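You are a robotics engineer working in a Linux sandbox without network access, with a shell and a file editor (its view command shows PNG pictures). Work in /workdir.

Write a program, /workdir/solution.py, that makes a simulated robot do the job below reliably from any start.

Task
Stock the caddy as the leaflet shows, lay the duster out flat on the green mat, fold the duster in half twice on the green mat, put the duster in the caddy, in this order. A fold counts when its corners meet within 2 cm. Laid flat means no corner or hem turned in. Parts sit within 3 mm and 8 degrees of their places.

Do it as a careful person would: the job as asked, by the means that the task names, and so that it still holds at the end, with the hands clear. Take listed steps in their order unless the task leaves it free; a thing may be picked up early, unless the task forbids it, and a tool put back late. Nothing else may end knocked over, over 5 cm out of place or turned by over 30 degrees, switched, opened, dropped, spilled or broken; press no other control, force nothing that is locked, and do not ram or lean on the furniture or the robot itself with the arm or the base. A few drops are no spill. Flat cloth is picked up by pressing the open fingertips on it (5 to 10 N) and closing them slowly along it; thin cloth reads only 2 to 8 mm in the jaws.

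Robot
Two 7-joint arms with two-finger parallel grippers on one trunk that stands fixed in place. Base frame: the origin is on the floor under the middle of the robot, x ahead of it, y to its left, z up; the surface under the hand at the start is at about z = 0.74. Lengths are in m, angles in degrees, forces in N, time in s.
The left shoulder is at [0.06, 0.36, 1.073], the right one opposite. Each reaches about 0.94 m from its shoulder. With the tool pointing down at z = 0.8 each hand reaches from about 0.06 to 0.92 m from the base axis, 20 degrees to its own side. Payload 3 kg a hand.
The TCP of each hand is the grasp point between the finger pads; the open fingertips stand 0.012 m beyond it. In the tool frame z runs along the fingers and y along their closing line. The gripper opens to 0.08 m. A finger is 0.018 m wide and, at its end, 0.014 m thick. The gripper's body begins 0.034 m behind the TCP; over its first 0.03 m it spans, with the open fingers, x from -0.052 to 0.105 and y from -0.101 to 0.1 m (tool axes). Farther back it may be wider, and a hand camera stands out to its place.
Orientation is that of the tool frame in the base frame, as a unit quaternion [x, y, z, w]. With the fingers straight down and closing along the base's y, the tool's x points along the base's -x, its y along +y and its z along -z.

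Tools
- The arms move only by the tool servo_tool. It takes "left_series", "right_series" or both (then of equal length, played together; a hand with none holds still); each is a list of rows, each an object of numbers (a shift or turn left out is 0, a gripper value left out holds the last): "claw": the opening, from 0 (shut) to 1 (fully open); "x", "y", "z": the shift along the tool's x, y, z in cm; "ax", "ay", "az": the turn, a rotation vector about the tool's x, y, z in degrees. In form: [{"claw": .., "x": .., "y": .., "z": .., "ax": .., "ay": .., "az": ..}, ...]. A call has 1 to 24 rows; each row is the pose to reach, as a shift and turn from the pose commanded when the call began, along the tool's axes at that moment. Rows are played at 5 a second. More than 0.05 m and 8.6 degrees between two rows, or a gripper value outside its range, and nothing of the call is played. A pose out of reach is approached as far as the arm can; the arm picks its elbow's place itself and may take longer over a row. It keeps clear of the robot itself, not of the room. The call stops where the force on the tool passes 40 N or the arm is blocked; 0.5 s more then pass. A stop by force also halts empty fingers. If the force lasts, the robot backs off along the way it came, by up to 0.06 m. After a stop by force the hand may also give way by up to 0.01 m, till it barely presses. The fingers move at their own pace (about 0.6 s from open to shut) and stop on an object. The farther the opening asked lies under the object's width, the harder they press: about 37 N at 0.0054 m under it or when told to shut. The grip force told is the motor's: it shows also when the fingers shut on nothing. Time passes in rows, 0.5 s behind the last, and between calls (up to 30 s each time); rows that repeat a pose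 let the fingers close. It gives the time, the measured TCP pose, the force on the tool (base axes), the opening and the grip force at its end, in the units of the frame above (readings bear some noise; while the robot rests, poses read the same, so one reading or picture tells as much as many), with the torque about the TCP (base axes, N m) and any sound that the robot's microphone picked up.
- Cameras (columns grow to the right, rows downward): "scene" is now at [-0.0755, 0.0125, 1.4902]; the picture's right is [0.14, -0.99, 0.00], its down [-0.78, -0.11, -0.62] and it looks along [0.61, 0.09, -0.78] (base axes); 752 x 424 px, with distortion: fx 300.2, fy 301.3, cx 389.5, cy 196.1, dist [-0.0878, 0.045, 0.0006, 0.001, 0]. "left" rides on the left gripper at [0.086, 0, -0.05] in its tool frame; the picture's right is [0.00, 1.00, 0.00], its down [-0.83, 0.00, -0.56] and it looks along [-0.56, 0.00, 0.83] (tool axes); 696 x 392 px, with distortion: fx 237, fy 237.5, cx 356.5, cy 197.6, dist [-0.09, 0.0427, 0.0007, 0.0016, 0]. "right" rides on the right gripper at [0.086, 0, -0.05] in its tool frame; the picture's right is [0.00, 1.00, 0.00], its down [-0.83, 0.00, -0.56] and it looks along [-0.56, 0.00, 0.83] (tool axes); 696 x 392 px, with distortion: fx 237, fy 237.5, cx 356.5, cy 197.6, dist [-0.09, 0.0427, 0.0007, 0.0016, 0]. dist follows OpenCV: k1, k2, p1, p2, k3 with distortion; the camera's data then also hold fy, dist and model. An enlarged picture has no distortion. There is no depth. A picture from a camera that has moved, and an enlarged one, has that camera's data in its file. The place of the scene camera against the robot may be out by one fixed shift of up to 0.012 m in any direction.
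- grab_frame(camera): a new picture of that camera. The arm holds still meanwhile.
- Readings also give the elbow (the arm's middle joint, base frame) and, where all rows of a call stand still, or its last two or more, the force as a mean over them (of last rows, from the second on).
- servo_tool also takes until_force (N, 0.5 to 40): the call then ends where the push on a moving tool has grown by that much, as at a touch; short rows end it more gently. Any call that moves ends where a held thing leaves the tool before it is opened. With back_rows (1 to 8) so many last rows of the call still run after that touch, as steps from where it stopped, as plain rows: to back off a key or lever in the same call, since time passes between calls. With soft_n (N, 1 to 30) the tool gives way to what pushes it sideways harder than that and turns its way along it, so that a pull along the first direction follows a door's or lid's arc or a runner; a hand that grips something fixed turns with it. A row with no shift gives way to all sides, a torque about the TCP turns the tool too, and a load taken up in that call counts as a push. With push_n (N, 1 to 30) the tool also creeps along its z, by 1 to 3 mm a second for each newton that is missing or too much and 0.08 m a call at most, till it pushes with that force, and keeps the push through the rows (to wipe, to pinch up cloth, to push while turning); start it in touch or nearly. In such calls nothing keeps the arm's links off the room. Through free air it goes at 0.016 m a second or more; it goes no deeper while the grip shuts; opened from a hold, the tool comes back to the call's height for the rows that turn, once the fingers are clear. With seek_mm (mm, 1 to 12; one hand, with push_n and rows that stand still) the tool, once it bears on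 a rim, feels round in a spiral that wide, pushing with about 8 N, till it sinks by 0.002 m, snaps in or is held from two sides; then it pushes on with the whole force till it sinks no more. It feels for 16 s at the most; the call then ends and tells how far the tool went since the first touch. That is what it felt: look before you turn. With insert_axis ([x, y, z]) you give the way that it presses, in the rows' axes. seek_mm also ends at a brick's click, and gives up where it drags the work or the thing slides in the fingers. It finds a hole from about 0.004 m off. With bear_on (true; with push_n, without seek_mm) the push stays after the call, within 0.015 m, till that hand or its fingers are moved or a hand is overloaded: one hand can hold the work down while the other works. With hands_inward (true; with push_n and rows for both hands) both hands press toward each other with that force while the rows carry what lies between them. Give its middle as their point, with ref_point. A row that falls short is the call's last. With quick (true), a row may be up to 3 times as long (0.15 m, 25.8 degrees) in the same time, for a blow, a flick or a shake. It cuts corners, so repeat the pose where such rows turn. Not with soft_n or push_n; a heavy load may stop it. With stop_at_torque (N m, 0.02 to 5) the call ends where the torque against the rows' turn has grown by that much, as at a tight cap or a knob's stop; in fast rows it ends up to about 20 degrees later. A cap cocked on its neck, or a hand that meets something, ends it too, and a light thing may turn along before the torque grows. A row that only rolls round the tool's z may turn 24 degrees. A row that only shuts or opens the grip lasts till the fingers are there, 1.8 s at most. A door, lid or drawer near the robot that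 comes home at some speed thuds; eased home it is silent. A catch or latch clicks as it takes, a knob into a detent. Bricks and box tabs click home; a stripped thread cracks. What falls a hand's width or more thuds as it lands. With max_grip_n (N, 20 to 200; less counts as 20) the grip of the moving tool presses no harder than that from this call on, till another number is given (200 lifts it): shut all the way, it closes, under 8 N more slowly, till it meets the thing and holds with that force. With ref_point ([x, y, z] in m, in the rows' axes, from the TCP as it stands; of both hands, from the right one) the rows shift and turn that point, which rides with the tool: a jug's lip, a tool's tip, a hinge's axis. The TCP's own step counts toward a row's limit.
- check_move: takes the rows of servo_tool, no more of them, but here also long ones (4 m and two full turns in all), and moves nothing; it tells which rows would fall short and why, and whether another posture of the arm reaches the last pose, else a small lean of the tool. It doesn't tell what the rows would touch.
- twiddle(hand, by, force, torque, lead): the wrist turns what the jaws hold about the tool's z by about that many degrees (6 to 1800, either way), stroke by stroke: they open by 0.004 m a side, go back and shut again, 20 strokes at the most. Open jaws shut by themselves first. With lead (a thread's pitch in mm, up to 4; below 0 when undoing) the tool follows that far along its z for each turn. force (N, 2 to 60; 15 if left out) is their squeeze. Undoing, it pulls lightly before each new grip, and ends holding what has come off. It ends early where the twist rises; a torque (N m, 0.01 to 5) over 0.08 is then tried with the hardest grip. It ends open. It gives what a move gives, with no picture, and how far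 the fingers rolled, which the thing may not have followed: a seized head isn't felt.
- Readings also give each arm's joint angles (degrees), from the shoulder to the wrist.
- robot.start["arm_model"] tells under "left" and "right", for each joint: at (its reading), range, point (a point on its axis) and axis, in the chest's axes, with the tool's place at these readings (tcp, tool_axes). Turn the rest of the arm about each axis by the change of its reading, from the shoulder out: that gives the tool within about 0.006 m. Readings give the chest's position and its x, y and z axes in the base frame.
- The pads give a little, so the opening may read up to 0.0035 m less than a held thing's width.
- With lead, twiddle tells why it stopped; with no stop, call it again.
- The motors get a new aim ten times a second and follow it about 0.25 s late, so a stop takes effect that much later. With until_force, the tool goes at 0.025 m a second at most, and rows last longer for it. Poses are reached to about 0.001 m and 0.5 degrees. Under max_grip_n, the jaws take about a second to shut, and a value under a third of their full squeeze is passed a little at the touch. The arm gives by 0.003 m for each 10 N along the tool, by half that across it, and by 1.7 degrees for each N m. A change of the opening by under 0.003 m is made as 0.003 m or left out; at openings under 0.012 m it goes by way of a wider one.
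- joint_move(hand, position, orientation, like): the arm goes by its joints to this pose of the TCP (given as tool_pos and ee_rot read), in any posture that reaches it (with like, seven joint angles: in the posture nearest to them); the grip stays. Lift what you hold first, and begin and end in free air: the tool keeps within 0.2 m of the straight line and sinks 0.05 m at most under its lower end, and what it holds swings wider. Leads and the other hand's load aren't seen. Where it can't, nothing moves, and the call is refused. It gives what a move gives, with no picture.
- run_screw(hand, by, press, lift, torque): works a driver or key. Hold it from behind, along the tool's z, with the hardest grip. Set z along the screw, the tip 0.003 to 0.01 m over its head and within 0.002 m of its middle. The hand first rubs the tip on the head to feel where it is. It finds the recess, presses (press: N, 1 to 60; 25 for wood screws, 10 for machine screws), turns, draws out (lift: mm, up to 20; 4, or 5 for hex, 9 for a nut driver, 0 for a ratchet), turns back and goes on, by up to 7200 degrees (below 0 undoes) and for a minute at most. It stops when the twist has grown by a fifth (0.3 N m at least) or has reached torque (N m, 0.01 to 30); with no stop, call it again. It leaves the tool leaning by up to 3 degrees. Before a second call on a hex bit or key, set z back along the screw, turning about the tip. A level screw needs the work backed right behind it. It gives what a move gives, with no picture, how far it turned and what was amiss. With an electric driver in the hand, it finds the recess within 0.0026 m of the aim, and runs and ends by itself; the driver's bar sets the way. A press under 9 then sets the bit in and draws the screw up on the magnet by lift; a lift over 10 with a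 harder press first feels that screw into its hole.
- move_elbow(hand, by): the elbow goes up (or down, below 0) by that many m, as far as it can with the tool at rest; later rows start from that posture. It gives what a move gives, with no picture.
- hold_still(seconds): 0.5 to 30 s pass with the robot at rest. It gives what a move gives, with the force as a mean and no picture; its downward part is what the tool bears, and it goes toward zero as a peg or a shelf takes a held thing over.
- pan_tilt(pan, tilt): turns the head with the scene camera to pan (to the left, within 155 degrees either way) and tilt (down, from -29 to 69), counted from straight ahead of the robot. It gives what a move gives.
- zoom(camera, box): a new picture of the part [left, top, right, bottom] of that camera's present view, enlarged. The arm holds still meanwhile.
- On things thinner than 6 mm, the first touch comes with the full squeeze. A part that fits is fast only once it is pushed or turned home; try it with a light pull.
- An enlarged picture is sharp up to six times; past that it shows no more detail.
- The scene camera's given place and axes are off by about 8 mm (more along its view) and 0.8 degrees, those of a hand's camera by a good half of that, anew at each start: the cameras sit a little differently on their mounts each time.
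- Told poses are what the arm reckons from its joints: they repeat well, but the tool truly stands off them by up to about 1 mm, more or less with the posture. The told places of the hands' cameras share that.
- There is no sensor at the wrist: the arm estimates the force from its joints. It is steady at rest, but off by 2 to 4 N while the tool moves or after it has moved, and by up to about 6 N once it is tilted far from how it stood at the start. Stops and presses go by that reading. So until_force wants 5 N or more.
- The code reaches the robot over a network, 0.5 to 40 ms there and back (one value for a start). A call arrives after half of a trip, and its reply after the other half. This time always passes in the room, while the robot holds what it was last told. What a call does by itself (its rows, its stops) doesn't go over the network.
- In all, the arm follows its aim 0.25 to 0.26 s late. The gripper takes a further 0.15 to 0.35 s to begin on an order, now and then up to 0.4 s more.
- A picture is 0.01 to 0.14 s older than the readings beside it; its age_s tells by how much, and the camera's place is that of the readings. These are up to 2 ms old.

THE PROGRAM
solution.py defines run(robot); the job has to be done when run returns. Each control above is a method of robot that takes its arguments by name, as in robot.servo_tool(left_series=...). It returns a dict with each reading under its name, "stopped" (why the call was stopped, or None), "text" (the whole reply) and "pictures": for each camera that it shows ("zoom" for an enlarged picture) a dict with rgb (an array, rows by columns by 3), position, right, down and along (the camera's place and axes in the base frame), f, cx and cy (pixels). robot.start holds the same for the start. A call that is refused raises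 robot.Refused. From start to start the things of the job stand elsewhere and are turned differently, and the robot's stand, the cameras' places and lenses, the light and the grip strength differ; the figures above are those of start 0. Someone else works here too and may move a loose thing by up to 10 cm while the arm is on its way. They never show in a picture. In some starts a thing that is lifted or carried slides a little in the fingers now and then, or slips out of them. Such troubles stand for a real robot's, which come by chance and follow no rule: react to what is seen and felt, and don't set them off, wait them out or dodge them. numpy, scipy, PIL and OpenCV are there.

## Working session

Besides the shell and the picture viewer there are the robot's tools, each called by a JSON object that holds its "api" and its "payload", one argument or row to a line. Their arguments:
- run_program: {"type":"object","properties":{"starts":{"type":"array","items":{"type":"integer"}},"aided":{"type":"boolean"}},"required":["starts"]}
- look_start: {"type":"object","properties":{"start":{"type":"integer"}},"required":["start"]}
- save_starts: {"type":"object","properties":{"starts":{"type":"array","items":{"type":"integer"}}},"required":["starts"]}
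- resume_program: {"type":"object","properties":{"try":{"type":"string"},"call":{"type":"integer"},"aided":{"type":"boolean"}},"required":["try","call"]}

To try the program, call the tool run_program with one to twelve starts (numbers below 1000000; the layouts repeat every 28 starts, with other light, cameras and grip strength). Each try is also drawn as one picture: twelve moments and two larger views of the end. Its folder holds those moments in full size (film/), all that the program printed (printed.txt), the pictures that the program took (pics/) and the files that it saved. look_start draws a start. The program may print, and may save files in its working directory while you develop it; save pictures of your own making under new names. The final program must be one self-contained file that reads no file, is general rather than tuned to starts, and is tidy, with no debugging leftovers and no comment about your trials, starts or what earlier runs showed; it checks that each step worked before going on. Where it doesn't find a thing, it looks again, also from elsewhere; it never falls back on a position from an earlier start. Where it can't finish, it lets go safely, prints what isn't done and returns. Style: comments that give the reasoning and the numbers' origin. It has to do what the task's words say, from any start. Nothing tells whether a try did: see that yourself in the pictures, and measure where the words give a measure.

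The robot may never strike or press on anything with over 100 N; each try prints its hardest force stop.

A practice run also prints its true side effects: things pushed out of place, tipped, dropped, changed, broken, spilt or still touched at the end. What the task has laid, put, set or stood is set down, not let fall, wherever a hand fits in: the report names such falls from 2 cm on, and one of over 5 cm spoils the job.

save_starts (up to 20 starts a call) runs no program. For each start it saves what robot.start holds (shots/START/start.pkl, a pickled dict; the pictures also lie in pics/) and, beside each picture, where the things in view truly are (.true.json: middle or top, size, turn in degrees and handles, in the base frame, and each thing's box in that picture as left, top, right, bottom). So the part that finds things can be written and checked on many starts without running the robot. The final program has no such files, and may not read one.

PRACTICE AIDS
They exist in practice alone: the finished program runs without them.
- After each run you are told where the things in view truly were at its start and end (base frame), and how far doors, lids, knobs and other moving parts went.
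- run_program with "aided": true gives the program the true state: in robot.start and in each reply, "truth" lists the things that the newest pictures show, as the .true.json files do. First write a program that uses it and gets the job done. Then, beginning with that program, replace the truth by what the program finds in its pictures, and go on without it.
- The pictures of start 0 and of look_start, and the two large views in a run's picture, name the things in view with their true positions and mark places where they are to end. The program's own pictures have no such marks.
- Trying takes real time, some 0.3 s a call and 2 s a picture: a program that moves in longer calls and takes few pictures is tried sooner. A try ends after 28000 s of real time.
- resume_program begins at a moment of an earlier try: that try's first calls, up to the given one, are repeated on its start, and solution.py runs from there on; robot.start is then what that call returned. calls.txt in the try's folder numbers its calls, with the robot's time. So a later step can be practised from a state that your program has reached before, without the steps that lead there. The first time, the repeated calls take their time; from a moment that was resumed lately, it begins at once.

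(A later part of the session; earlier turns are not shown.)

```bash
cd /workdir; cat src/60_outline.py
```

```text
# ------------------------------------------------------------------------ seeing the duster

def on_table(points, margin=0.0):
    return (np.asarray(points)[..., :2] > TABLE_EDGES + margin).all(-1)


def orange(view, points, caddy):
    """Which of the points show the duster's colour, and which show at all.

    The limit lies halfway between the duster and the mat or table. Wood is nearer to it in hue, so
    the test is stricter on the caddy's walls and on the benches."""
    shades, seen = view.colours(points, view.shades)
    red, green, blue = np.moveaxis(shades, -1, 0)
    wood = ~on_table(points) | caddy.walls(points, 0.012)
    return seen & (red - green > np.where(wood, 0.47, 0.22)) & (green - blue > np.where(wood, 0.3, 0.08)), seen


# A pointed place of the outline, the way from it into the cloth, and the chance that it is a corner.
Tip = namedtuple("Tip", "point inward chance")


class Shape:
    """The duster as seen from above: its outline, counter-clockwise and with a point every
    millimetre, and the tightest box round it."""

    def __init__(self, outline, whole, view):
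        ring = outline if cv2.contourArea(outline.astype(np.float32), True) > 0 else outline[::-1]
        ring = ndimage.gaussian_filter1d(ring, 0.8, axis=0, mode="wrap")
        marks = np.cumsum(np.linalg.norm(ring - np.roll(ring, 1, 0), axis=1))
        self.outline = np.stack([np.interp(np.arange(0, marks[-1], 0.001), marks, ring[:, i], period=marks[-1]) for i in (0, 1)], 1)
        self.whole, self.view = whole, view
        points = self.outline.astype(np.float32) * 1000
        moments = cv2.moments(points)
        self.area = moments["m00"] / 1e6
        self.middle = np.array([moments["m10"], moments["m01"]]) / moments["m00"] / 1000
        box = cv2.boxPoints(cv2.minAreaRect(points)).astype(float) / 1000
        self.box = np.array(sorted(box, key=lambda corner: heading(corner - box.mean(0))))
        # The points that lie farthest out towards the corners of the box.
        self.corners = np.array([self.farthest(unit(self.box[i] - self.box[i - 1]) + unit(self.box[i] - self.box[i - 3])) for i in range(4)])

    def farthest(self, direction):
        return self.outline[np.argmax(self.outline @ direction)]

    def nearest(self, point):
        return self.outline[np.argmin(np.linalg.norm(self.outline - point, axis=1))]

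    def point(self, index):
        return self.outline[index % len(self.outline)]

    def bends(self, reach):
        """By how much the outline turns left at each point, over `reach` mm either way."""
        a, b = self.outline - np.roll(self.outline, reach, 0), np.roll(self.outline, -reach, 0) - self.outline
        return np.degrees(np.arctan2(a[:, 0] * b[:, 1] - a[:, 1] * b[:, 0], (a * b).sum(1)))

    def signs(self, index, held):
        """What speaks for a corner of the duster at this point of the outline."""
        point = self.point(index)
        trailing = lately_held = 0.0
        if held is not None:
            chord = held[-1] - held[0]
            share = np.clip((self.outline - held[0]) @ chord / (chord @ chord + 1e-9), 0, 1)
            depths = np.linalg.norm(self.outline - held[0] - share[:, None] * chord, axis=1)
            trailing = math.exp((depths[index] - depths.max()) / 0.025)
            lately_held = math.exp(-np.linalg.norm(held - point, axis=1).min() / 0.04)
        far = np.clip((np.linalg.norm(self.outline - point, axis=1).max() - 0.28) / 0.05, 0, 1)
        square = math.exp(-sum(((self.bends(reach)[index] - 88) / 30) ** 2 for reach in (8, 25)) / 2)
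        return np.array([1, trailing, lately_held, far, square])

    def tips(self, held):
        bends, tips = self.bends(12), []
        for index in np.flatnonzero((bends > 35) & (bends == ndimage.maximum_filter1d(bends, 25, mode="wrap"))):
            inward = leftward(unit(self.point(index + 22) - self.point(index - 22)))
            tips.append(Tip(self.point(index), inward, 1 / (1 + math.exp(-self.signs(index, held) @ [-2.2, 3.2, 3.0, 1.5, 1.5]))))
        return tips

    def sides(self):
        """From each corner to the next."""
        return np.roll(self.corners, -1, 0) - self.corners


def shape_in(view, caddy, middle, half, step):
    """The largest orange patch within `half` of this place, if it is large enough to be the duster."""
    grid = level_grid(middle, half, MAT_TOP + 0.002, step)
    mask, seen = orange(view, grid, caddy)
    patch = next(blobs(ndimage.binary_opening(mask, iterations=2)), None)
    if patch is None or patch.sum() * step ** 2 < 0.004:
        return None
    patch = ndimage.binary_dilation(patch, iterations=3, mask=mask)   # gives the corners their tips back
    outline = max(cv2.findContours(patch.astype(np.uint8), cv2.RETR_EXTERNAL, cv2.CHAIN_APPROX_NONE)[0], key=len)[:, 0]
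    whole = not (patch & ~ndimage.binary_erosion(seen, iterations=2)).any()
    return Shape(grid[outline[:, 1], outline[:, 0], :2], whole, view)


def find_duster(rig, caddy, expected):
    """Look straight down on the duster: where it is expected, and else all over the table."""
    places = [expected, [0.12, 0], [0.3, 0], [0, 0.3], [0, -0.15], [0.2, 0.3]]
    for _ in range(9):
        if not places:
            break
        view = look_from(rig, HANDS, at(places.pop(0), 0), 0.42, opening=FULL_OPENING)
        shape = shape_in(view, caddy, [0.12, 0.1], [0.36, 0.5], 0.003)
        if shape and shape.whole:
            low, high = shape.outline.min(0) - 0.02, shape.outline.max(0) + 0.02
            enlarged = rig.zoom(view, [at(point + 0.02 * unit(point - shape.middle), 0) for point in shape.outline[::5]])
            return shape_in(enlarged, caddy, (low + high) / 2, (high - low) / 2, 0.001) or shape
        if shape:
            places.insert(0, shape.middle)
    raise Unfinished("the duster can't be found")
```

```bash
cd /workdir; cat src/65_duster.py
```

```text
# ---------------------------------------------------------------------- handling the duster

# The fingers close along `inward` and end at `point`. With `slide`, the outer finger starts on the
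# mat and sweeps the hem up against the inner one, so that the hem stands between the pads and falls
# out flat when they open. `tilt` lowers the outer finger, so that it gets under the hem.
Grip = namedtuple("Grip", "point inward opening slide tilt", defaults=(0.0, 0.0))

HOLD = 0.02       # how much of a hem is taken between the pads
INSET = 0.016     # from a corner to the middle of the fingers: their half width and nearly as much to spare
SKIM = 0.0175     # the TCP's height at which the fingertips pass just over one layer on the mat
HEM_SPAN = SIDE - 2 * INSET
DIAGONAL_SPAN = math.sqrt(2) * HEM_SPAN

# How the duster lies down from one corner, from opposite ones and from both ends of a hem: how far
# it hangs, how far apart the hands are, its outline, and the pairs of grips (place, inward) that may
# follow. Places count from between the hands, along the way of laying and across it.
Outcome = namedtuple("Outcome", "hang span outline sequels")
KITE = Outcome(0.33, 0.0, [(0.03, -0.02), (0.03, 0.02), (-0.2, 0.08), (-0.33, 0), (-0.2, -0.08)],
               [[((0, 0), (-1, 0)), ((-DIAGONAL_SPAN, 0), (1, 0))]])
TRIANGLE = Outcome(0.19, DIAGONAL_SPAN, [(0.015, -0.18), (0.015, 0.18), (-0.19, 0.03), (-0.19, -0.03)],
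                   [[((0, side * DIAGONAL_SPAN / 2), (0, -side)), ((-DIAGONAL_SPAN / 2, 0), (1, 0))] for side in (-1, 1)])
SQUARE = Outcome(SIDE - HOLD, HEM_SPAN, [(x, y) for x in (HOLD, HOLD - SIDE) for y in (-SIDE / 2, SIDE / 2)],
                 [[((2 * HOLD - SIDE, side * HEM_SPAN / 2), (1, 0)) for side in (-1, 1)]])


def hem_grip(edge, inward, hold=HOLD, tilt=1.5):
    opening = hold + 0.008
    return Grip(edge + hold * inward, inward, opening, opening / 2, tilt)


def tip_grips(tip, extra):
    """Ways of taking a tip, the best first: from the front, from half the side, and across it."""
    point = tip.point + (math.sqrt(2) * INSET + extra) * tip.inward
    grips = [hem_grip(point - hold * inward, inward, hold) for hold, inward in
             ((math.sqrt(2) * INSET + extra, tip.inward), *((HOLD + extra, way(heading(tip.inward) + off)) for off in (-45, 45)))]
    return grips + [Grip(point, leftward(tip.inward), 0.036)]


def closer(paths, slack):
    """The paths of two hands, brought nearer to each other by `slack`; that of one hand as it is."""
    if len(paths) == 1:
        return paths
    return {hand: [(p + slack / 2 * unit(q - p), R) for (p, R), (q, _) in zip(paths[hand], paths[other(hand)])] for hand in paths}


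def stations(grip, points=()):
    """Waypoints (x, y, z, heading of the camera's side) that begin where the fingers come down."""
    points = [(grip.point - grip.slide * grip.inward, SKIM, 0), *points]
    return [(*xy, z, heading(grip.inward) + 90 + turn) for xy, z, turn in points]


def laying(outcome, widest):
    """The hands' way from on high to the stroke after letting go: (distance before the end, height, span).

    They come down a little less steeply than the cloth is paid out, which drags its far end by some
    0.05 and so pulls it straight. The stroke follows the fingers' closing line."""
    hang, span = outcome.hang, outcome.span
    top, low = max(hang + 0.045, 0.31), SKIM if outcome is SQUARE else SKIM + 0.003
    return [(hang + 0.05, top, widest), (hang + 0.05, hang + 0.03, span), (hang + 0.01, hang, span), (0.045, low + 0.018, span),
            (0.02, low, span), (0, low, span), (0, low, span + 0.04) if outcome is TRIANGLE else (-0.025, low, span)]


class Duster:
    """Lays the duster out, folds it and puts it away, looking at it anew after every move."""

    LIMIT = 7   # the highest cost that is taken on: some 4 mm are then left to the nearest thing

    def __init__(self, rig, stocking):
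        self.rig, self.stocking = rig, stocking
        self.shape, self.places = None, {}
        self.misses = 0      # pinches in a row that have come up empty
        self.held = None     # where the hands let go of it last
        self.rig.solids["tray"] = Solid(stocking.caddy.place([0, 0], RIM / 2), at(CADDY_HALF, RIM / 2), spin(stocking.caddy.turn))

    def look(self, expected):
        self.shape = find_duster(self.rig, self.stocking.caddy, expected)
        return self.shape

    # Choosing hands and ways.

    def rate(self, options):
        """The cost of each option, which has waypoints for one grip or for two, with the hands that
        suit it best; and for each of its grips that hand, its poses and its first posture."""
        rig, options, weighed = self.rig, np.array(options), {}
        count = options.shape[1]
        for hand, j, flip in itertools.product(HANDS, range(count), (0, 180)):
            paths = [[(station[:3], downward(station[3] + flip)) for station in option[j]] for option in options]
            weighed[hand, j, flip] = (paths, *rig.weigh(hand, paths, 0.04))
        least, picks = np.full(len(options), np.inf), [None] * len(options)
        for hands, flips in itertools.product(itertools.permutations(HANDS, count), itertools.product((0, 180), repeat=count)):
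            paths, costs, postures = zip(*(weighed[key] for key in zip(hands, range(count), flips)))
            if count == 2:
                gaps = arms_apart(*(rig.arms[hand].balls(q.reshape(-1, 7)) for hand, q in zip(hands, postures)))
                costs += (10 * np.maximum(0, 1.5 - gaps.reshape(len(options), -1).min(1) / 0.03) ** 2,)
            cost = 0.8 * np.max(costs, 0) + 0.2 * np.sum(costs, 0)
            for i in np.flatnonzero(cost < least):
                least[i], picks[i] = cost[i], [(hand, path[i], q[i, 0]) for hand, path, q in zip(hands, paths, postures)]
        return least, picks

    def free(self, points):
        """Whether cloth can lie at all of these places."""
        points = np.array([at(point, 0.01) for point in points])
        return on_table(points, 0.012).all() and all(solid.distance(points).min() > 0.01 for solid in self.rig.solids.values())

    def places_for(self, outcome):
        """Where the duster can be laid down with this outcome, as (heading, end of the hands' way,
        middle, penalty), the best few for each heading. The penalty tells how hard the grips would be
        that are to follow, and grows a little with the distance from the mat's middle."""
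        if outcome.hang not in self.places:
            if outcome is SQUARE:
                directions = [axis + off for axis in range(0, 360, 90) for off in (0, -6, 6, -12, 12)]
                centres = level_grid([0, 0], [0.027, 0.036], 0, 0.009)
            else:
                directions, centres = range(0, 360, 15), level_grid([0.02, 0], [0.08, 0.06], 0, 0.02)
            outline, places, sequels = np.array(outcome.outline), [], []
            for direction, centre in itertools.product(directions, centres[..., :2].reshape(-1, 2)):
                axes = np.array([way(direction), way(direction + 90)])
                end = centre - (outline.min(0) + outline.max(0)) / 2 @ axes
                points = end + outline @ axes
                if (np.abs(points) < MAT_HALF - 0.007).all() if outcome is SQUARE else self.free([*points, *points - 0.04 * axes[0]]):
                    places.append((direction, end, centre))
                    sequels += [[stations(Grip(end + point @ axes, inward @ axes, 0)) for point, inward in pair] for pair in outcome.sequels]
            costs = np.minimum(self.rate(sequels)[0], 20).reshape(len(places), -1)
            places = [(*place, (cost.min() + cost.mean()) / 2 + 10 * length(place[2])) for place, cost in zip(places, costs)]
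            self.places[outcome.hang] = [place for _, group in itertools.groupby(places, lambda place: place[0])
                                         for place in sorted(group, key=lambda place: place[3])[:12 if outcome is SQUARE else 5]]
        return self.places[outcome.hang]

    def plan_lay(self, grips, outcome, widest):
        """The cost, place and hands for laying the duster down once it hangs from these grips."""
        middle, chord = np.mean([grip.point for grip in grips], 0), grips[-1].point - grips[0].point
        # On the way up the hands turn, so that the cloth leaves them without a twist: their closing
        # line comes to lie along a diagonal, but across a hem.
        if outcome is KITE:
            across, twists = heading(grips[0].inward) + 90, [0]
        elif outcome is TRIANGLE:
            across, twists = heading(chord), [wrap(heading(chord) - heading(grip.inward), 180) for grip in grips]
        else:
            inward = leftward(chord) * np.sign(leftward(chord) @ (grips[0].inward + grips[1].inward))
            across, twists = heading(chord), [wrap(heading(inward) - heading(grip.inward), 180) for grip in grips]
        options, penalties, places = [], [], []
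        for place, half_turn in itertools.product(self.places_for(outcome), (90, -90)):
            direction, end, _, penalty = place
            turn = wrap(direction + half_turn - across)
            if abs(turn) < 135:
                steps = [(end - before * way(direction), z, span, 1) for before, z, span in laying(outcome, widest)]
                top, height = steps[0][:2]
                steps[:0] = [(middle + (top - middle) * share, height * rise, length(chord), share) for share, rise in ((0.1, 0.4), (0.5, 0.85), (1, 1))]
                options.append([stations(grip, [(xy + side * span / 2 * way(across + share * turn), z, share * (turn + twist))
                                                for xy, z, span, share in steps]) for grip, twist, side in zip(grips, twists, (-1, 1))])
                penalties.append(penalty + 0.005 * abs(turn))
                places.append(place)
        costs, picks = self.rate(options)
        i = np.argmin(costs + penalties + 100 * (costs > self.LIMIT))
        return costs[i], places[i], picks[i]

    # Pinching and letting go.

    def has_cloth(self, hand):
        """One layer reads 1.5 mm, and empty jaws read nil."""
        return 0.0006 < self.rig.opening(hand) < 0.02

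    def pinch(self, hand, grip, low):
        """Press the open fingertips on the cloth and close them slowly. The arm gives by 3 mm for
        10 N, so it is sent some 2 mm deeper than the cloth lies."""
        rig = self.rig
        touched = rig.glide({hand: [low]}, 0.02, ease=1, until_force=8)
        p, R = rig.pose(hand)
        p, slide = p - (0.0025 if touched else 0.0037) * UP, at(grip.slide * grip.inward, 0)
        rows = [(p, R, grip.opening)] * 3 + [(p + slide * k / 3, R, grip.opening) for k in (1, 2, 3) if grip.slide]
        rows += [(p + slide, R, grip.opening * k / 5) for k in (4, 3, 2, 1, 0, 0, 0, 0)]
        rig.play({hand: rows})
        rig.set_opening([hand], 0, 3)
        return self.has_cloth(hand)

    def take(self, grips, hands):
        """Bring the hands over their grips and pinch the duster. If it has been moved, they stay empty."""
        rig, low = self.rig, {}
        for grip, (hand, path, _) in zip(grips, hands):
            rise = (grip.opening / 2 + 0.014) * math.sin(math.radians(grip.tilt))
            if (np.abs(path[0][0][:2]) > MAT_HALF + 0.01).any():
                rise -= MAT_TOP
            low[hand] = path[0][0] + rise * UP, spin(-grip.tilt, at(leftward(grip.inward), 0)) @ path[0][1]
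        # Each hand comes in by itself, well apart from the other; the last stretch they go together.
        middle = np.mean([p for p, _ in low.values()], 0)
        for grip, (hand, _, posture) in list(zip(grips, hands)) * 2:
            goal = low[hand][0] + (0.04 * unit(low[hand][0] - middle) if len(grips) == 2 else 0) + 0.11 * UP, low[hand][1]
            if not rig.reached(hand, goal, 0.03):
                rig.travel(hand, goal, posture, opening=grip.opening)
                if len(grips) == 2:
                    rig.straighten(hand, 0.3)
        rig.glide({hand: [(p + 0.065 * UP, R)] for hand, (p, R) in low.items()}, 0.15)
        if not all(rig.reached(hand, (p + 0.065 * UP, R)) for hand, (p, R) in low.items()):
            self.misses += 1
            return False
        rig.glide({hand: [(p + 0.015 * UP, R)] for hand, (p, R) in low.items()}, 0.1, ease=1)
        if all(self.pinch(hand, grip, low[hand]) for hand, grip in zip(low, grips)) and all(map(self.has_cloth, low)):
            self.misses = 0
            return True
        self.misses += 1
        self.let_go({hand: [] for hand in low})
        return False

    def let_go(self, strokes, opening=0.03):
        """Open, stroke the hem down flat with the back finger, and rise."""
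        rig = self.rig
        rig.set_opening(strokes, opening)
        ends = {hand: ([rig.pose(hand)] + stroke)[-1] for hand, stroke in strokes.items()}
        rig.glide({hand: [(p, R), (p + 0.03 * UP, R)] for hand, (p, R) in ends.items()}, 0.06, ease=1)
        rig.glide({hand: [(at(p, max(p[2] + 0.04, 0.12)), R)] for hand, (p, R) in ends.items()}, 0.15)

    # Laying it out.

    def lay(self, choices, outcome, widest=0.0):
        """Lift the duster by the first of these sets of grips that comes easily, draw them apart
        till it is taut, and lay it down in one drawn-out move. False if the arms can't do that."""
        rig = self.rig
        costs = self.rate([[stations(grip) for grip in grips] for grips in choices])[0]
        best = np.argmin(costs + 0.5 * np.arange(len(costs)) + 100 * (costs > self.LIMIT))
        if costs[best] > self.LIMIT:
            return False
        cost, place, hands = self.plan_lay(choices[best], outcome, widest)
        if cost > self.LIMIT:
            return False
        if not self.take(choices[best], hands):
            self.look(self.shape.middle)
            return True

        def stretch(first, last, slack=0.0):
            return closer({hand: path[first:last] for hand, path, _ in hands}, slack)

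        rig.glide(stretch(1, 4), 0.15, ease=4, rest=4)
        slack = 0.0
        if len(hands) == 2:
            rig.glide(stretch(4, 5), 0.012, ease=1, until_force=5)
            slack = max(0.0, outcome.span - length(rig.pose("left")[0] - rig.pose("right")[0]))
        rig.glide(stretch(5, -1, slack), 0.11, ease=3)
        self.held = np.array([rig.pose(hand)[0][:2] for hand, _, _ in hands])
        self.let_go(stretch(-1, None, slack))
        self.look(place[2])
        return True

    def lay_by_hem(self):
        """Lay a duster that lies nearly open down anew, from its soundest hem."""
        shape, choices = self.shape, []
        sides, short = shape.sides(), np.linalg.norm(shape.corners - shape.box, axis=1)
        for k in range(4):
            along, middle = unit(sides[k]), shape.corners[k] + sides[k] / 2
            doubt = abs(length(sides[k]) - SIDE) + short[k] + short[k - 3]
            if self.held is not None:
                doubt += 0.3 * (SIDE - length(middle - self.held.mean(0)))
            edges = [shape.nearest(shape.corners[i] + sign * INSET * along) for i, sign in ((k, 1), (k - 3, -1))]
            choices.append((doubt, k, [hem_grip(edge, leftward(along), HOLD + 0.004 * min(self.misses, 3)) for edge in edges]))
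        return any(self.lay([grips], SQUARE, HEM_SPAN + 0.002) for _, _, grips in sorted(choices))

    def spread(self):
        """One move towards laying the duster flat.

        However it is held, its lowest point is a corner, and that is laid down first. Hung from a
        corner it lies down as a kite; drawn taut between the kite's ends, as a triangle; and drawn
        taut between the triangle's apex and one of its ends, which are the ends of a hem, as a square."""
        if self.shape.area > 0.75 * SIDE ** 2 and self.misses < 4 and self.lay_by_hem():
            return
        tips, extra = self.shape.tips(self.held), 0.006 * (self.misses % 2)
        moves = [(0.1 * (0.5 + tip.chance), [tip], KITE) for tip in tips]
        for a, b in itertools.combinations(tips, 2):
            apart = length(a.point - b.point)
            if apart > SIDE + 0.015:
                moves.append((0.25 * (a.chance * b.chance + max(a.chance, b.chance)), [a, b], TRIANGLE))
            elif apart > 0.16:
                moves.append((a.chance * b.chance * min(1, (apart / 0.21) ** 2), [a, b], SQUARE))
        moves.sort(key=lambda move: -move[0])
        for _, chosen, outcome in moves[self.misses // 2:]:
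            ways = sorted(itertools.product(range(4), repeat=len(chosen)), key=sum)
            grips = [tip_grips(tip, extra) for tip in chosen]
            if self.lay([[options[i] for options, i in zip(grips, picked)] for picked in ways], outcome, 0.0 if outcome is KITE else DIAGONAL_SPAN + 0.015):
                return
        raise Unfinished("the duster lies out of reach")

    def lies_flat(self):
        shape = self.shape
        return (shape.area > 0.93 * SIDE ** 2 and (np.linalg.norm(shape.corners - shape.box, axis=1) < 0.014).all()
                and (np.abs(shape.outline) < MAT_HALF).all())

    # Folding it.

    def plan_fold(self, choices, end):
        """Each choice is a list of grips with the places where they are to end, and a penalty."""
        options = []
        for moves, _ in choices:
            # An arch a third as high as it is long keeps the carried half slack, so the other stays put.
            arch = [(0.06, 0.035), (0.3, 0.075), (0.5, 0.085), (0.7, 0.07), (0.94, end + 0.013), (1, end)]
            options.append([stations(grip, [(grip.point + (goal - grip.point) * share, z, 0) for share, z in arch]
                                     + [(goal + 0.03 * unit(goal - grip.point), end, 0)]) for grip, goal in moves])
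        costs, picks = self.rate(options)
        i = np.argmin(costs + [penalty for _, penalty in choices] + 100 * (costs > self.LIMIT + 2))
        return costs[i], i, picks[i]

    def fold(self, choices, end):
        cost, i, hands = self.plan_fold(choices, end)
        if cost > self.LIMIT + 2:
            return False
        if self.take([grip for grip, _ in choices[i][0]], hands):
            self.rig.glide({hand: path[1:-1] for hand, path, _ in hands}, 0.1, ease=4)
            self.let_go({hand: path[-1:] for hand, path, _ in hands}, 0.04)
        self.look(self.shape.middle)
        return True

    def fold_first(self):
        """Both hands carry one hem over onto the one across from it."""
        corners, sides, choices = self.shape.corners, self.shape.sides(), []
        for k in range(4):
            along, goal_along = unit(sides[k]), -unit(sides[k - 2])
            moves = [(hem_grip(corners[i] + sign * INSET * along, leftward(along), tilt=1.0),
                      corners[j] + sign * INSET * goal_along - HOLD * leftward(goal_along)) for i, j, sign in ((k, k - 1, 1), (k - 3, k - 2, -1))]
            # The hands keep their distance, and share out any difference in the lengths of the two hems.
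            slack = (length(sides[k - 2]) - length(sides[k])) / 2 * goal_along
            moves = [(grip, goal + sign * slack) for (grip, goal), sign in zip(moves, (1, -1))]
            choices.append((moves, 0 if self.held is None else 2 - 8 * length(corners[k] + sides[k] / 2 - self.held.mean(0))))
        return self.fold(choices, SKIM + 0.0015)

    def fold_second(self):
        """One hand carries a short edge, both layers of it, over onto the other."""
        corners, sides, choices = self.shape.corners, self.shape.sides(), []
        for k in np.argsort(np.linalg.norm(sides, axis=1))[:2]:
            inward, outward = leftward(unit(sides[k])), -leftward(unit(sides[k - 2]))
            grip = hem_grip(corners[k] + sides[k] / 2, inward, 0.023, 2.5)
            choices.append(([(grip, corners[k - 2] + sides[k - 2] / 2 - 0.023 * outward)], 1 + inward[1]))
        return self.fold(choices, SKIM + 0.0035)
```

```bash
cd /workdir; cat dev/dbg.py dev/k0.py dev/k6.py dev/k2.py dev/kc.py; cat mk.sh
```

```text
# ======================================================================= development only
import pickle, time
np.set_printoptions(precision=4, suppress=True, linewidth=200)
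LOG = open("log.txt", "w", buffering=1)
T0 = time.time()
def log(*a): print(*a, file=LOG)
_call = Rig.call
def call(self, name, **k):
    r = _call(self, name, **k)
    self.n = getattr(self, "n", 0) + 1
    if r.get("truth"): self.truth = r["truth"]
    if r.get("stopped") or "short" in r.get("text", ""):
        log("   call", self.n, name, "|", " ".join(l for l in r.get("text", r["stopped"]).split("\n") if not l.startswith(("left_", "right_", "t:", "chest", "head", "left joints", "right joints", "stops so")))[:150], [(h, (self.pose(h)[0] * 1000).round().tolist(), self.force(h).round().tolist()) for h in HANDS if h + "_series" in k])
    return r
Rig.call = call
VIEWS = []
_view = Rig.view
def view(self, camera, picture):
    v = _view(self, camera, picture)
    VIEWS.append(dict(camera=camera, picture=picture, origin=self.origin.copy(), axes=self.axes.copy(), mounts=dict(self.mounts), grey=self.greys[camera],
                      truth=getattr(self, "truth", None), last={k: x for k, x in self.last.items() if k not in ("pictures", "truth", "text")}, tag=getattr(self, "tag", "")))
    return v
Rig.view = view
def dump(): pickle.dump(VIEWS, open("views.pkl", "wb"))
def thing(rig, n):
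    for t in getattr(rig, "truth", None) or []:
        if t["name"] == n: return t
def T(rig, p): return (np.array(p) - rig.origin) @ rig.axes
def corners(rig): return T(rig, thing(rig, "duster")["own_corners"])
def gaps(rig, tag):
    t = thing(rig, "duster")
    if t is None: return log(tag, "no truth")
    K = corners(rig); log(tag, "open", t["lies_open"], "top %.3f" % (t["top_z"] - .74), (K * 1000).round().astype(int).tolist(), "gaps", [int(1000 * length(K[i] - K[j])) for i in range(4) for j in range(i)])
def state(rig, h, tag=""):
    L = rig.last; log(tag, "t", L["t"], "real %.0f" % (time.time() - T0), h, rig.pose(h)[0], "F", rig.force(h).round(1), "w", L[h + "_width"], "g", L[h + "_grip_force"], "q", L[h + "_joint angles"])
def resumed(robot, start):
    s0 = pickle.load(open("/workdir/shots/%d/start.pkl" % (start % 28), "rb"))
    if "arm_model" not in robot.start:
        r = robot.hold_still(seconds=0.5)
        class Wrap:
            def __getattr__(s, n): return getattr(robot, n)
        w = Wrap(); w.start = dict(r, arm_model=s0["arm_model"], pictures=s0["pictures"]); return w
    return robot
# cloth-only development: the caddy is not stocked, but the planner treats it as stocked
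SHOTS = []
def tile(im, tag):
    s = min(300 / im.shape[1], 300 / im.shape[0]); im = cv2.resize(im, None, fx=s, fy=s, interpolation=cv2.INTER_AREA)
    cv2.putText(im, tag, (3, 14), 0, .45, (0, 0, 0), 3); cv2.putText(im, tag, (3, 14), 0, .45, (0, 255, 255), 1); SHOTS.append(im)
    cv2.imwrite("t%02d.jpg" % len(SHOTS), im); return im
def marks(im, P, col, r=2, text=None):
    for k, p in enumerate(P):
        u = (int((0.25 - (p[1] - CEN[1]) ) * 600), int((0.25 - (p[0] - CEN[0])) * 600)); cv2.circle(im, u, r, col, -1 if r < 4 else 1)
        if text: cv2.putText(im, str(k), (u[0] + 4, u[1] - 3), 0, .4, col, 1)
CEN = [0.06, 0.0]
_shape_in = shape_in
LAST = {}
def shape_in(view, *a):
    LAST["view"] = view; return _shape_in(view, *a)
_look = Duster.look
def look(self, expected):
    rig = self.rig; rig.tag = "top"; s = _look(self, expected); rig.tag = ""; VIEWS[-1]["held"] = self.held
    CEN[:] = [0.05, 0.0] if s.middle[1] < 0.2 and s.middle[0] < 0.2 else s.middle
    rgb, seen = LAST["view"].colours(level_grid(CEN, 0.25, 0.004, 1 / 600)); im = np.ascontiguousarray((rgb * seen[..., None]).astype(np.uint8)[::-1, ::-1, ::-1])
    t = thing(rig, "duster"); LAST["K"] = corners(rig) if t else None
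    if t: marks(im, corners(rig), (255, 0, 0), 2, True)
    log("%6.1f" % rig.last["t"], "call", rig.n, "LOOK area %.3f" % (s.area / SIDE ** 2), "mid", (s.middle * 1000).round(), "sides", (np.linalg.norm(s.sides(), axis=1) * 1000).round(), "short", (np.linalg.norm(s.corners - s.box, axis=1) * 1000).round(), "real %.0f" % (time.time() - T0))
    gaps(rig, "        truth")
    LAST["im"] = tile(im, "%d c%d a%.2f o%s" % (len(SHOTS) + 1, rig.n, s.area / SIDE ** 2, t and t["lies_open"])); return s
Duster.look = look
_take = Duster.take
def take(self, grips, hands):
    for g, (h, _, _) in zip(grips, hands): marks(LAST["im"], [g.point], (0, 0, 255) if h == "right" else (0, 255, 0), 5)
    cv2.imwrite("t%02d.jpg" % len(SHOTS), LAST["im"])
    r = _take(self, grips, hands); rig = self.rig
    log("%6.1f" % rig.last["t"], "call", rig.n, "take", r, [(h, (g.point * 1000).round().tolist(), "slide" if g.slide else "tip", round(rig.opening(h) * 1000, 1)) for g, (h, _, _) in zip(grips, hands)]); return r
Duster.take = take
_pl = Duster.plan_lay
def pl(self, grips, outcome, span):
    t = time.process_time(); r = _pl(self, grips, outcome, span)
    if r[0] < 1e9 or len(grips) == 2: log("        plan", len(grips), "span %.3f->%.3f" % (length(grips[0].point - grips[-1].point), span), "KITE" if outcome is KITE else "TRI" if outcome is TRIANGLE else "SQUARE", "cost %.1f" % r[0], r[1] and (r[1][0], r[1][2].round(3).tolist(), round(float(r[1][3]), 1)), "cpu %.1f" % (time.process_time() - t))
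    return r
Duster.plan_lay = pl
_pf = Duster.plan_fold
def pf(self, *a):
    r = _pf(self, *a); log("        plan fold cost %.1f" % r[0], r[1]); return r
Duster.plan_fold = pf
_lg = Duster.let_go
def lg(self, strokes, *a):
    log("        let go", "span %.3f" % length(self.rig.pose("left")[0] - self.rig.pose("right")[0]) if len(strokes) == 2 else "", [(h, round(self.rig.opening(h) * 1000, 1), (self.rig.pose(h)[0] * 1000).round().tolist()) for h in strokes]); return _lg(self, strokes, *a)
Duster.let_go = lg
_pinch = Duster.pinch
def pinch(self, hand, grip, low):
    r = _pinch(self, hand, grip, low); rig = self.rig
    log("        pinch", hand, r, "w %.1f z %.1f" % (1000 * rig.opening(hand), 1000 * rig.pose(hand)[0][2]), "F", rig.force(hand).round(), "open %.0f" % (1000 * grip.opening)); return r
Duster.pinch = pinch
def cloth_setup(robot):
    rig = Rig(robot); find_table(rig)
    hand = min(HANDS, key=lambda h: length(rig.arms[h].shoulder[:2] - [0.05, 0.33])); rig.park(other(hand))
    views = calibrate(rig, hand, True); log("fine", rig.origin, heading(rig.axes[:, 0]), rig.mounts[hand])
    s = Stocking(rig, hand); s.seated = list(PARTS); s.set_caddy(caddy_in(views) or Caddy([0.01, 0.306], 0)); v = look_from(rig, [hand], [0.15, 0.3, 0], 0.42); lf = leaflet_in(views + [v]); log("leaflet", lf and lf.centre); rig.solids["leaflet"] = lf or rig.solids["leaflet"]
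    rig.solids["unseen"] = block([0.15, 0.47], [0.2, 0.56], 0.1)
    rig.park(hand); calibrate(rig, other(hand), False); log("second", rig.mounts[other(hand)])
    pickle.dump(dict(origin=rig.origin, axes=rig.axes, mounts=rig.mounts, greys=rig.greys, caddy=(s.caddy.middle, s.caddy.turn), leaflet=vars(rig.solids['leaflet']), hand=hand, start={k: v for k, v in robot.start.items() if k != "pictures"}), open("setup.pkl", "wb"))
    return rig, s
def cloth_resume(robot, run):
    d = pickle.load(open("/workdir/runs/%s/setup.pkl" % run, "rb")); r = robot.hold_still(seconds=0.5)
    class Wrap:
        def __getattr__(s, n): return getattr(robot, n)
    w = Wrap(); w.start = dict(r, arm_model=d["start"]["arm_model"]); rig = Rig(w); rig.n = 1
    rig.set_frame(d["origin"], d["axes"]); rig.mounts, rig.greys = d["mounts"], d["greys"]; keep_out(rig)
    s = Stocking(rig, d["hand"]); s.seated = list(PARTS); s.set_caddy(Caddy(*d["caddy"])); rig.solids["unseen"] = block([0.15, 0.47], [0.2, 0.56], 0.1)
    rig.solids["leaflet"] = Solid(**d["leaflet"]); pickle.dump(d, open("setup.pkl", "wb"))
    return rig, s
import json, random
def relay(d, P):
    rig = d.rig; K0 = LAST["K"]; grips = far_grips(d, P["hold"], P["inset"]); span = SIDE - 2 * P["inset"]
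    out = SQUARE._replace(span=span); low = P["z"]
    global laying
    def laying(outcome, widest):
        hang = outcome.hang
        return [(hang + 0.05, 0.31, widest), (hang + 0.05, hang + 0.03, span), (hang + 0.01, hang, span), (0.045, low + 0.018, span), (0.02, low, span), (0, low, span), (-P["stroke"], low, span)]
    d.places[out.hang] = d.places_for(SQUARE)
    cost, place, hands = d.plan_lay(grips, out, span + 0.002); laying = _laying
    if cost > 8: return False
    if not d.take(grips, hands): d.look([0, 0]); json.dump(dict(P, miss=1), RES); RES.write("\n"); return True
    w = [rig.opening(h) for h, _, _ in hands]; idx = [int(np.argmin(np.linalg.norm(K0[:, :2] - g.point, axis=1))) for g in grips]
    st = lambda a, b, slack=0: closer({h: path[a:b] for h, path, _ in hands}, slack)
    rig.glide(st(1, 4), 0.15, ease=4, rest=4); rig.glide(st(4, 5), 0.012, ease=1, until_force=5)
    slack = max(0.0, span - length(rig.pose("left")[0] - rig.pose("right")[0]))
    rig.glide(st(5, -1, slack), 0.11, ease=3); d.held = np.array([rig.pose(h)[0][:2] for h, _, _ in hands])
    d.let_go(st(-1, None, slack), P["open"]); s = d.look(place[2]); K = LAST["K"]
    json.dump(dict(P, w=w, idx=idx, K0=K0.tolist(), K=K.tolist(), held=d.held.tolist(), direction=place[0], area=s.area / SIDE ** 2, lies=thing(rig, "duster")["lies_open"], call=rig.n, tile=len(SHOTS), view=len(VIEWS) - 1), RES); RES.write("\n")
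    return True
_laying = laying
RES = open("res.jsonl", "w", buffering=1)
def run(robot):
    try:
        rig, s = cloth_setup(robot); d = Duster(rig, s); d.look([0.28, -0.02]); rnd = random.Random(int(rig.origin[0] * 1e7))
        for _ in range(13):
            if d.shape.area > 0.8 * SIDE ** 2:
                z, stroke, op = rnd.choice([(0.0175, 0.037, 0.03), (0.024, 0.02, 0.04), (0.031, 0.015, 0.05), (0.04, 0.015, 0.05)])
                P = dict(z=z, stroke=stroke, open=op, hold=rnd.choice([0.02, 0.026]), inset=rnd.choice([0.016, 0.024])); log("PARAM", P)
                if relay(d, P): continue
            d.spread()
    except Unfinished as e: log("UNFINISHED", e); print(e)
    finally: dump(); log("real %.0f" % (time.time() - T0))
_tips = Shape.tips
def tips(self, held):
    out = _tips(self, held); K = LAST["K"]
    if K is not None: log("        tips", [((t.point * 1000).round().astype(int).tolist(), round(float(t.chance), 2), "c%d:%d" % (np.argmin(np.linalg.norm(K[:, :2] - t.point, axis=1)), 1000 * np.linalg.norm(K[:, :2] - t.point, axis=1).min())) for t in sorted(out, key=lambda t: -t.chance)[:5]])
    return out
Shape.tips = tips
_c3 = Rig.call
def c3(self, name, **k):
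    if name == "joint_move": q0 = self.last[k["hand"] + "_joint angles"]
    r = _c3(self, name, **k)
    if name == "joint_move": log("        joint_move", k["hand"], q0, "->", self.last[k["hand"] + "_joint angles"], r.get("stopped"))
    return r
Rig.call = c3
def run(robot):
    try:
        rig, s = cloth_setup(robot); d = Duster(rig, s); d.look([0.28, -0.02])
        for _ in range(9):
            if d.lies_flat(): break
            d.spread()
        if d.lies_flat():
            log("FLAT"); d.fold_first(); log("FOLD1"); d.fold_second(); log("FOLD2")
    except Unfinished as e: log("UNFINISHED", e); print(e)
    finally: dump(); log("real %.0f" % (time.time() - T0))
CL = []
def closeup(rig, hand, tag, wide=0.05):
    v = rig.look(hand); p, R = rig.pose(hand)
    z = rig.zoom(v, [p + R @ [x, y, h] for x in (-0.03, 0.03) for y in (-wide, wide) for h in (-0.012, 0.016)])
    im = np.ascontiguousarray(z.rgb.astype(np.uint8)[:, :, ::-1]); im = cv2.resize(im, (400, 260), interpolation=cv2.INTER_AREA)
    cv2.putText(im, tag, (3, 14), 0, .45, (0, 0, 0), 3); cv2.putText(im, tag, (3, 14), 0, .45, (0, 255, 255), 1); CL.append(im); cv2.imwrite("c%02d.jpg" % len(CL), im)
def both(rig, tag, hands=HANDS):
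    for h in hands: closeup(rig, h, h[0] + " " + tag + " w%.1f z%.1f" % (1000 * rig.opening(h), 1000 * rig.pose(h)[0][2]))
    gaps(rig, "   " + tag + " " + str([(rig.pose(h)[0] * 1000).round().astype(int).tolist() for h in hands]))
def far_grips(d, hold=HOLD, inset=INSET, tilt=1.5):
    shape = d.shape; sides = shape.sides(); k = int(np.argmax([(shape.corners[i] + shape.corners[i - 3])[0] for i in range(4)])); along = unit(sides[k])
    return [hem_grip(shape.nearest(shape.corners[i] + sign * inset * along), leftward(along), hold, tilt) for i, sign in ((k, 1), (k - 3, -1))]
#!/bin/bash
# usage: mk.sh [dev files...]  -> solution.py
cd /workdir; cat src/*.py "$@" > solution.py && python3 -m pyflakes solution.py 2>/dev/null | head; python3 -c "import ast;ast.parse(open('solution.py').read())"
```

```bash
cd /workdir; ls runs/035_start1; cut -c1-220 runs/035_start1/log.txt | head -90
```

```text
calls.txt
film
film.png
log.txt
pics
printed.txt
res.jsonl
setup.pkl
solution.py
t01.jpg
t02.jpg
t03.jpg
t04.jpg
t05.jpg
t06.jpg
t07.jpg
t08.jpg
t09.jpg
t10.jpg
t11.jpg
t12.jpg
t13.jpg
t14.jpg
views.pkl
fine [0.4377 0.0167 0.74  ] -0.07096374709485265 [-0.0019  0.0036  0.0078  0.0018 -0.0035  0.0045]
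leaflet [0.3327 0.2927 0.1232]
second [ 0.0017  0.0004 -0.0029 -0.0042 -0.0008  0.0099]
  54.7 call 31 LOOK area 0.321 mid [338. -45.] sides [196. 122. 157.  73.] short [48.  5. 42. 37.] real 96
        truth open 0.31 top 0.061 [[268, 12, 1], [234, -48, 6], [413, -101, 1], [351, 44, 3]] gaps [69, 183, 186, 88, 148, 157]
        plan 1 span 0.000->0.000 KITE cost 4.8 (315, [0.0, 0.0], 0.0) cpu 1.7
        pinch right True w 7.8 z 14.8 F [1. 0. 4.] open 28
  71.5 call 37 take True [('right', [260.0, -3.0], 'slide', 7.8)]
        let go  [('right', 2.3, [107.0, -105.0, 22.0])]
  94.2 call 47 LOOK area 0.457 mid [ 39. -13.] sides [ 53. 279. 166. 211.] short [ 19. 108.   3.  36.] real 200
        truth open 0.44 top 0.025 [[103, -101, 13], [-72, -15, 3], [-15, 112, 4], [32, 77, 18]] gaps [195, 243, 139, 191, 139, 60]
        plan 2 span 0.247->0.323 TRI cost 1.5 (60, [-0.02, -0.02], 0.3) cpu 3.9
        pinch right True w 1.8 z 15.8 F [ 1. -1.  3.] open 28
        pinch left True w 2.1 z 15.9 F [0. 2. 1.] open 31
 126.8 call 59 take True [('right', [101.0, -114.0], 'slide', 1.8), ('left', [6.0, 114.0], 'slide', 2.1)]
   call 62 servo_tool | stopped in row 13 (right hand): the force on the tool changed by as much as was asked; the commanded pose now lies on the row's line, as far along as  [('left', [-227.0, -77.0, 311.0], [3.0, -2.0,
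        let go span 0.302 [('right', 1.8, [155.0, -19.0, 20.0]), ('left', 2.1, [-108.0, 129.0, 19.0])]
 156.7 call 71 LOOK area 0.399 mid [18. 38.] sides [ 42. 319.  24. 298.] short [ 79.  27.   5. 111.] real 398
        truth open 0.39 top 0.026 [[136, -13, 18], [-11, -49, 5], [-119, 128, 3], [-46, 113, 14]] gaps [151, 291, 207, 221, 165, 75]
        plan 2 span 0.187->0.323 SQUARE cost 2.3 (168, [0.0, 0.009], 0.5) cpu 4.4
        pinch right True w 1.6 z 15.5 F [1. 2. 2.] open 31
        pinch left True w 1.6 z 16.8 F [-2.  0.  0.] open 28
 195.1 call 84 take True [('right', [-1.0, -28.0], 'slide', 1.6), ('left', [-100.0, 131.0], 'slide', 1.6)]
   call 87 servo_tool | stopped in row 10 (left hand): the force on the tool changed by as much as was asked; the commanded pose now lies on the row's line, as far along as t [('left', [194.0, 82.0, 310.0], [0.0, -3.0, -
        let go span 0.218 [('right', 1.6, [-125.0, -75.0, 20.0]), ('left', 1.6, [-76.0, 137.0, 19.0])]
 229.1 call 97 LOOK area 0.962 mid [-10.  19.] sides [222. 252. 244. 242.] short [11. 25.  9.  4.] real 628
        truth open 0.92 top 0.034 [[68, -105, 34], [-148, -75, 15], [-115, 154, 20], [125, 125, 3]] gaps [218, 317, 231, 238, 338, 242]
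PARAM {'z': 0.0175, 'stroke': 0.037, 'open': 0.03, 'hold': 0.02, 'inset': 0.016}
        plan 2 span 0.224->0.220 SQUARE cost 4.5 (168, [0.0, 0.009], 0.5) cpu 4.2
        pinch right True w 1.6 z 15.2 F [ 1. -1.  3.] open 28
        pinch left False w 0.0 z 15.3 F [-0.  0.  2.] open 28
        let go span 0.223 [('right', 1.6, [59.0, -106.0, 15.0]), ('left', 0.0, [104.0, 113.0, 15.0])]
 272.5 call 113 take False [('right', [59.0, -106.0], 'slide', 29.7), ('left', [104.0, 113.0], 'slide', 29.9)]
 282.9 call 119 LOOK area 0.931 mid [-14.  23.] sides [219. 248. 240. 242.] short [13. 23.  6.  4.] real 714
        truth open 0.88 top 0.030 [[60, -110, 30], [-148, -75, 15], [-115, 154, 20], [120, 126, 3]] gaps [211, 316, 231, 244, 335, 237]
PARAM {'z': 0.031, 'stroke': 0.015, 'open': 0.05, 'hold': 0.02, 'inset': 0.016}
        plan 2 span 0.217->0.220 SQUARE cost 3.7 (168, [0.0, 0.009], 0.5) cpu 4.2
        pinch right True w 1.6 z 15.5 F [ 1. -0.  2.] open 28
        pinch left True w 7.1 z 16.2 F [2. 2. 3.] open 28
 323.4 call 130 take True [('right', [54.0, -98.0], 'slide', 1.6), ('left', [100.0, 115.0], 'slide', 7.1)]
   call 131 servo_tool | stopped in row 4 (left hand): the held thing left the tool; the commanded pose is now the measured one [('left', [104.0, 114.0, 53.0], [0.0, 1.0, -2.0]), ('right', [57.0, -100.0, 55.0], [1.0, -1.
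        let go span 0.218 [('right', 1.6, [-125.0, -75.0, 31.0]), ('left', 0.0, [-80.0, 138.0, 31.0])]
 371.9 call 146 LOOK area 0.375 mid [ 23. -87.] sides [262. 109. 262.  45.] short [  1.  15.  37. 108.] real 884
        truth open 0.37 top 0.029 [[-150, -91, 10], [95, -118, 27], [80, -66, 3], [81, -114, 26]] gaps [247, 231, 59, 232, 14, 53]
        plan 2 span 0.230->0.323 SQUARE cost 6.6 (258, [0.0, -0.009], 0.9) cpu 4.0
        pinch left False w 0.0 z 15.6 F [2. 2. 3.] open 31
        let go span 0.230 [('left', 0.0, [-130.0, -80.0, 16.0]), ('right', 35.9, [87.0, -155.0, 32.0])]
 409.4 call 158 take False [('left', [-131.0, -80.0], 'slide', 29.9), ('right', [87.0, -154.0], 'tip', 29.9)]
   call 159 servo_tool | left hand out of reach, approached as far as the arm can: row 2 (row 2: the arm would meet the other arm; short by 0.02 m and 2.0 degrees) [('left', [-108.0, -70.0, 145.0], [-2.0, -1.0, -2.0])]
 424.3 call 166 LOOK area 0.373 mid [ 23. -87.] sides [257. 107. 261.  41.] short [  1.  12.  38. 111.] real 995
        truth open 0.37 top 0.029 [[-146, -87, 3], [94, -118, 27], [80, -66, 3], [79, -114, 25]] gaps [243, 226, 58, 227, 15, 52]
        plan 2 span 0.215->0.323 SQUARE cost 6.6 (258, [0.0, -0.009], 0.9) cpu 4.3
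        pinch left True w 1.6 z 15.7 F [-1.  1.  1.] open 37
        pinch right True w 2.1 z 15.7 F [-0.  0.  4.] open 36
 457.2 call 178 take True [('left', [-118.0, -74.0], 'slide', 1.6), ('right', [83.0, -149.0], 'tip', 2.1)]
   call 181 servo_tool | stopped in row 12 (left hand): the force on the tool changed by as much as was asked; the commanded pose now lies on the row's line, as far along as t [('left', [-92.0, 190.0, 311.0], [4.0, 0.0, 
        let go span 0.217 [('left', 1.6, [-129.0, -89.0, 16.0]), ('right', 2.1, [84.0, -135.0, 18.0])]
 485.8 call 189 LOOK area 0.495 mid [ 13. -51.] sides [257. 117. 140. 242.] short [  2.   5.  92. 130.] real 1167
        truth open 0.47 top 0.040 [[-149, -84, 16], [81, -64, 15], [68, -61, 3], [39, 66, 8]] gaps [230, 218, 17, 240, 136, 130]
        plan 2 span 0.205->0.323 SQUARE cost 5.3 (168, [0.0, 0.009], 0.5) cpu 4.5
        pinch right True w 7.8 z 15.7 F [2. 0. 1.] open 31
        pinch left True w 1.6 z 15.4 F [ 1. -1.  1.] open 31
 529.7 call 203 take True [('right', [-127.0, -80.0], 'slide', 7.8), ('left', [36.0, 45.0], 'slide', 1.6)]
   call 206 servo_tool | stopped in row 11 (right hand): the force on the tool changed by as much as was asked; the commanded pose now lies on the row's line, as far along as  [('left', [197.0, 92.0, 310.0], [-0.0, -0.0,
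        let go span 0.217 [('right', 7.6, [-125.0, -75.0, 17.0]), ('left', 1.4, [-80.0, 137.0, 18.0])]
 560.7 call 216 LOOK area 0.967 mid [11.  5.] sides [249. 246. 247. 227.] short [12.  9.  7. 15.] real 1323
        truth open 0.92 top 0.016 [[-145, -72, 15], [95, -143, 3], [156, 96, 3], [-85, 142, 14]] gaps [250, 344, 246, 222, 337, 245]
PARAM {'z': 0.0175, 'stroke': 0.037, 'open': 0.03, 'hold': 0.026, 'inset': 0.016}
        plan 2 span 0.214->0.220 SQUARE cost 4.1 (168, [0.0, 0.009], 0.5) cpu 4.5
        pinch right True w 1.8 z 15.5 F [1. 0. 2.] open 34
        pinch left True w 1.8 z 15.1 F [-0. -0.  2.] open 34
 593.5 call 227 take True [('right', [74.0, -120.0], 'slide', 1.8), ('left', [129.0, 86.0], 'slide', 1.8)]
        let go span 0.218 [('right', 1.8, [-126.0, -77.0, 18.0]), ('left', 1.8, [-80.0, 136.0, 17.0])]
 622.2 call 239 LOOK area 1.015 mid [-3.  6.] sides [247. 247. 250. 252.] short [10.  4.  8.  5.] real 1418
        truth open 0.97 top 0.017 [[92, -144, 8], [-142, -88, 17], [-94, 155, 12], [149, 96, 3]] gaps [240, 352, 247, 246, 344, 250]
PARAM {'z': 0.031, 'stroke': 0.015, 'open': 0.05, 'hold': 0.026, 'inset': 0.024}
        plan 2 span 0.199->0.204 SQUARE cost 1.9 (-12, [0.0, -0.009], 0.3) cpu 4.8
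        pinch right True w 2.1 z 15.2 F [-1.  1.  2.] open 34
        pinch left True w 2.1 z 15.4 F [-0. -0.  0.] open 34
 652.8 call 249 take True [('right', [74.0, -116.0], 'slide', 2.1), ('left', [117.0, 79.0], 'slide', 2.1)]
        let go span 0.203 [('right', 2.1, [83.0, -129.0, 32.0]), ('left', 2.1, [123.0, 69.0, 30.0])]
 679.7 call 261 LOOK area 0.994 mid [  1. -12.] sides [240. 249. 240. 252.] short [13.  3. 10.  6.] real 1501
        truth open 0.95 top 0.018 [[97, -158, 13], [-132, -109, 18], [-90, 136, 12], [140, 82, 3]] gaps [234, 348, 248, 244, 332, 236]
PARAM {'z': 0.04, 'stroke': 0.015, 'open': 0.05, 'hold': 0.02, 'inset': 0.024}
        plan 2 span 0.199->0.204 SQUARE cost 6.3 (-12, [0.0, -0.009], 0.3) cpu 4.7
        pinch right True w 7.8 z 15.0 F [ 1. -0.  2.] open 28
        pinch left True w 2.1 z 15.1 F [ 0. -2.  1.] open 28
 728.9 call 276 take True [('right', [80.0, -131.0], 'slide', 7.8), ('left', [119.0, 64.0], 'slide', 2.1)]
        let go span 0.205 [('right', 2.1, [81.0, -131.0, 40.0]), ('left', 2.1, [123.0, 70.0, 38.0])]
 757.6 call 289 LOOK area 0.964 mid [-1. -7.] sides [239. 245. 240. 254.] short [16.  1. 16.  4.] real 1637
```

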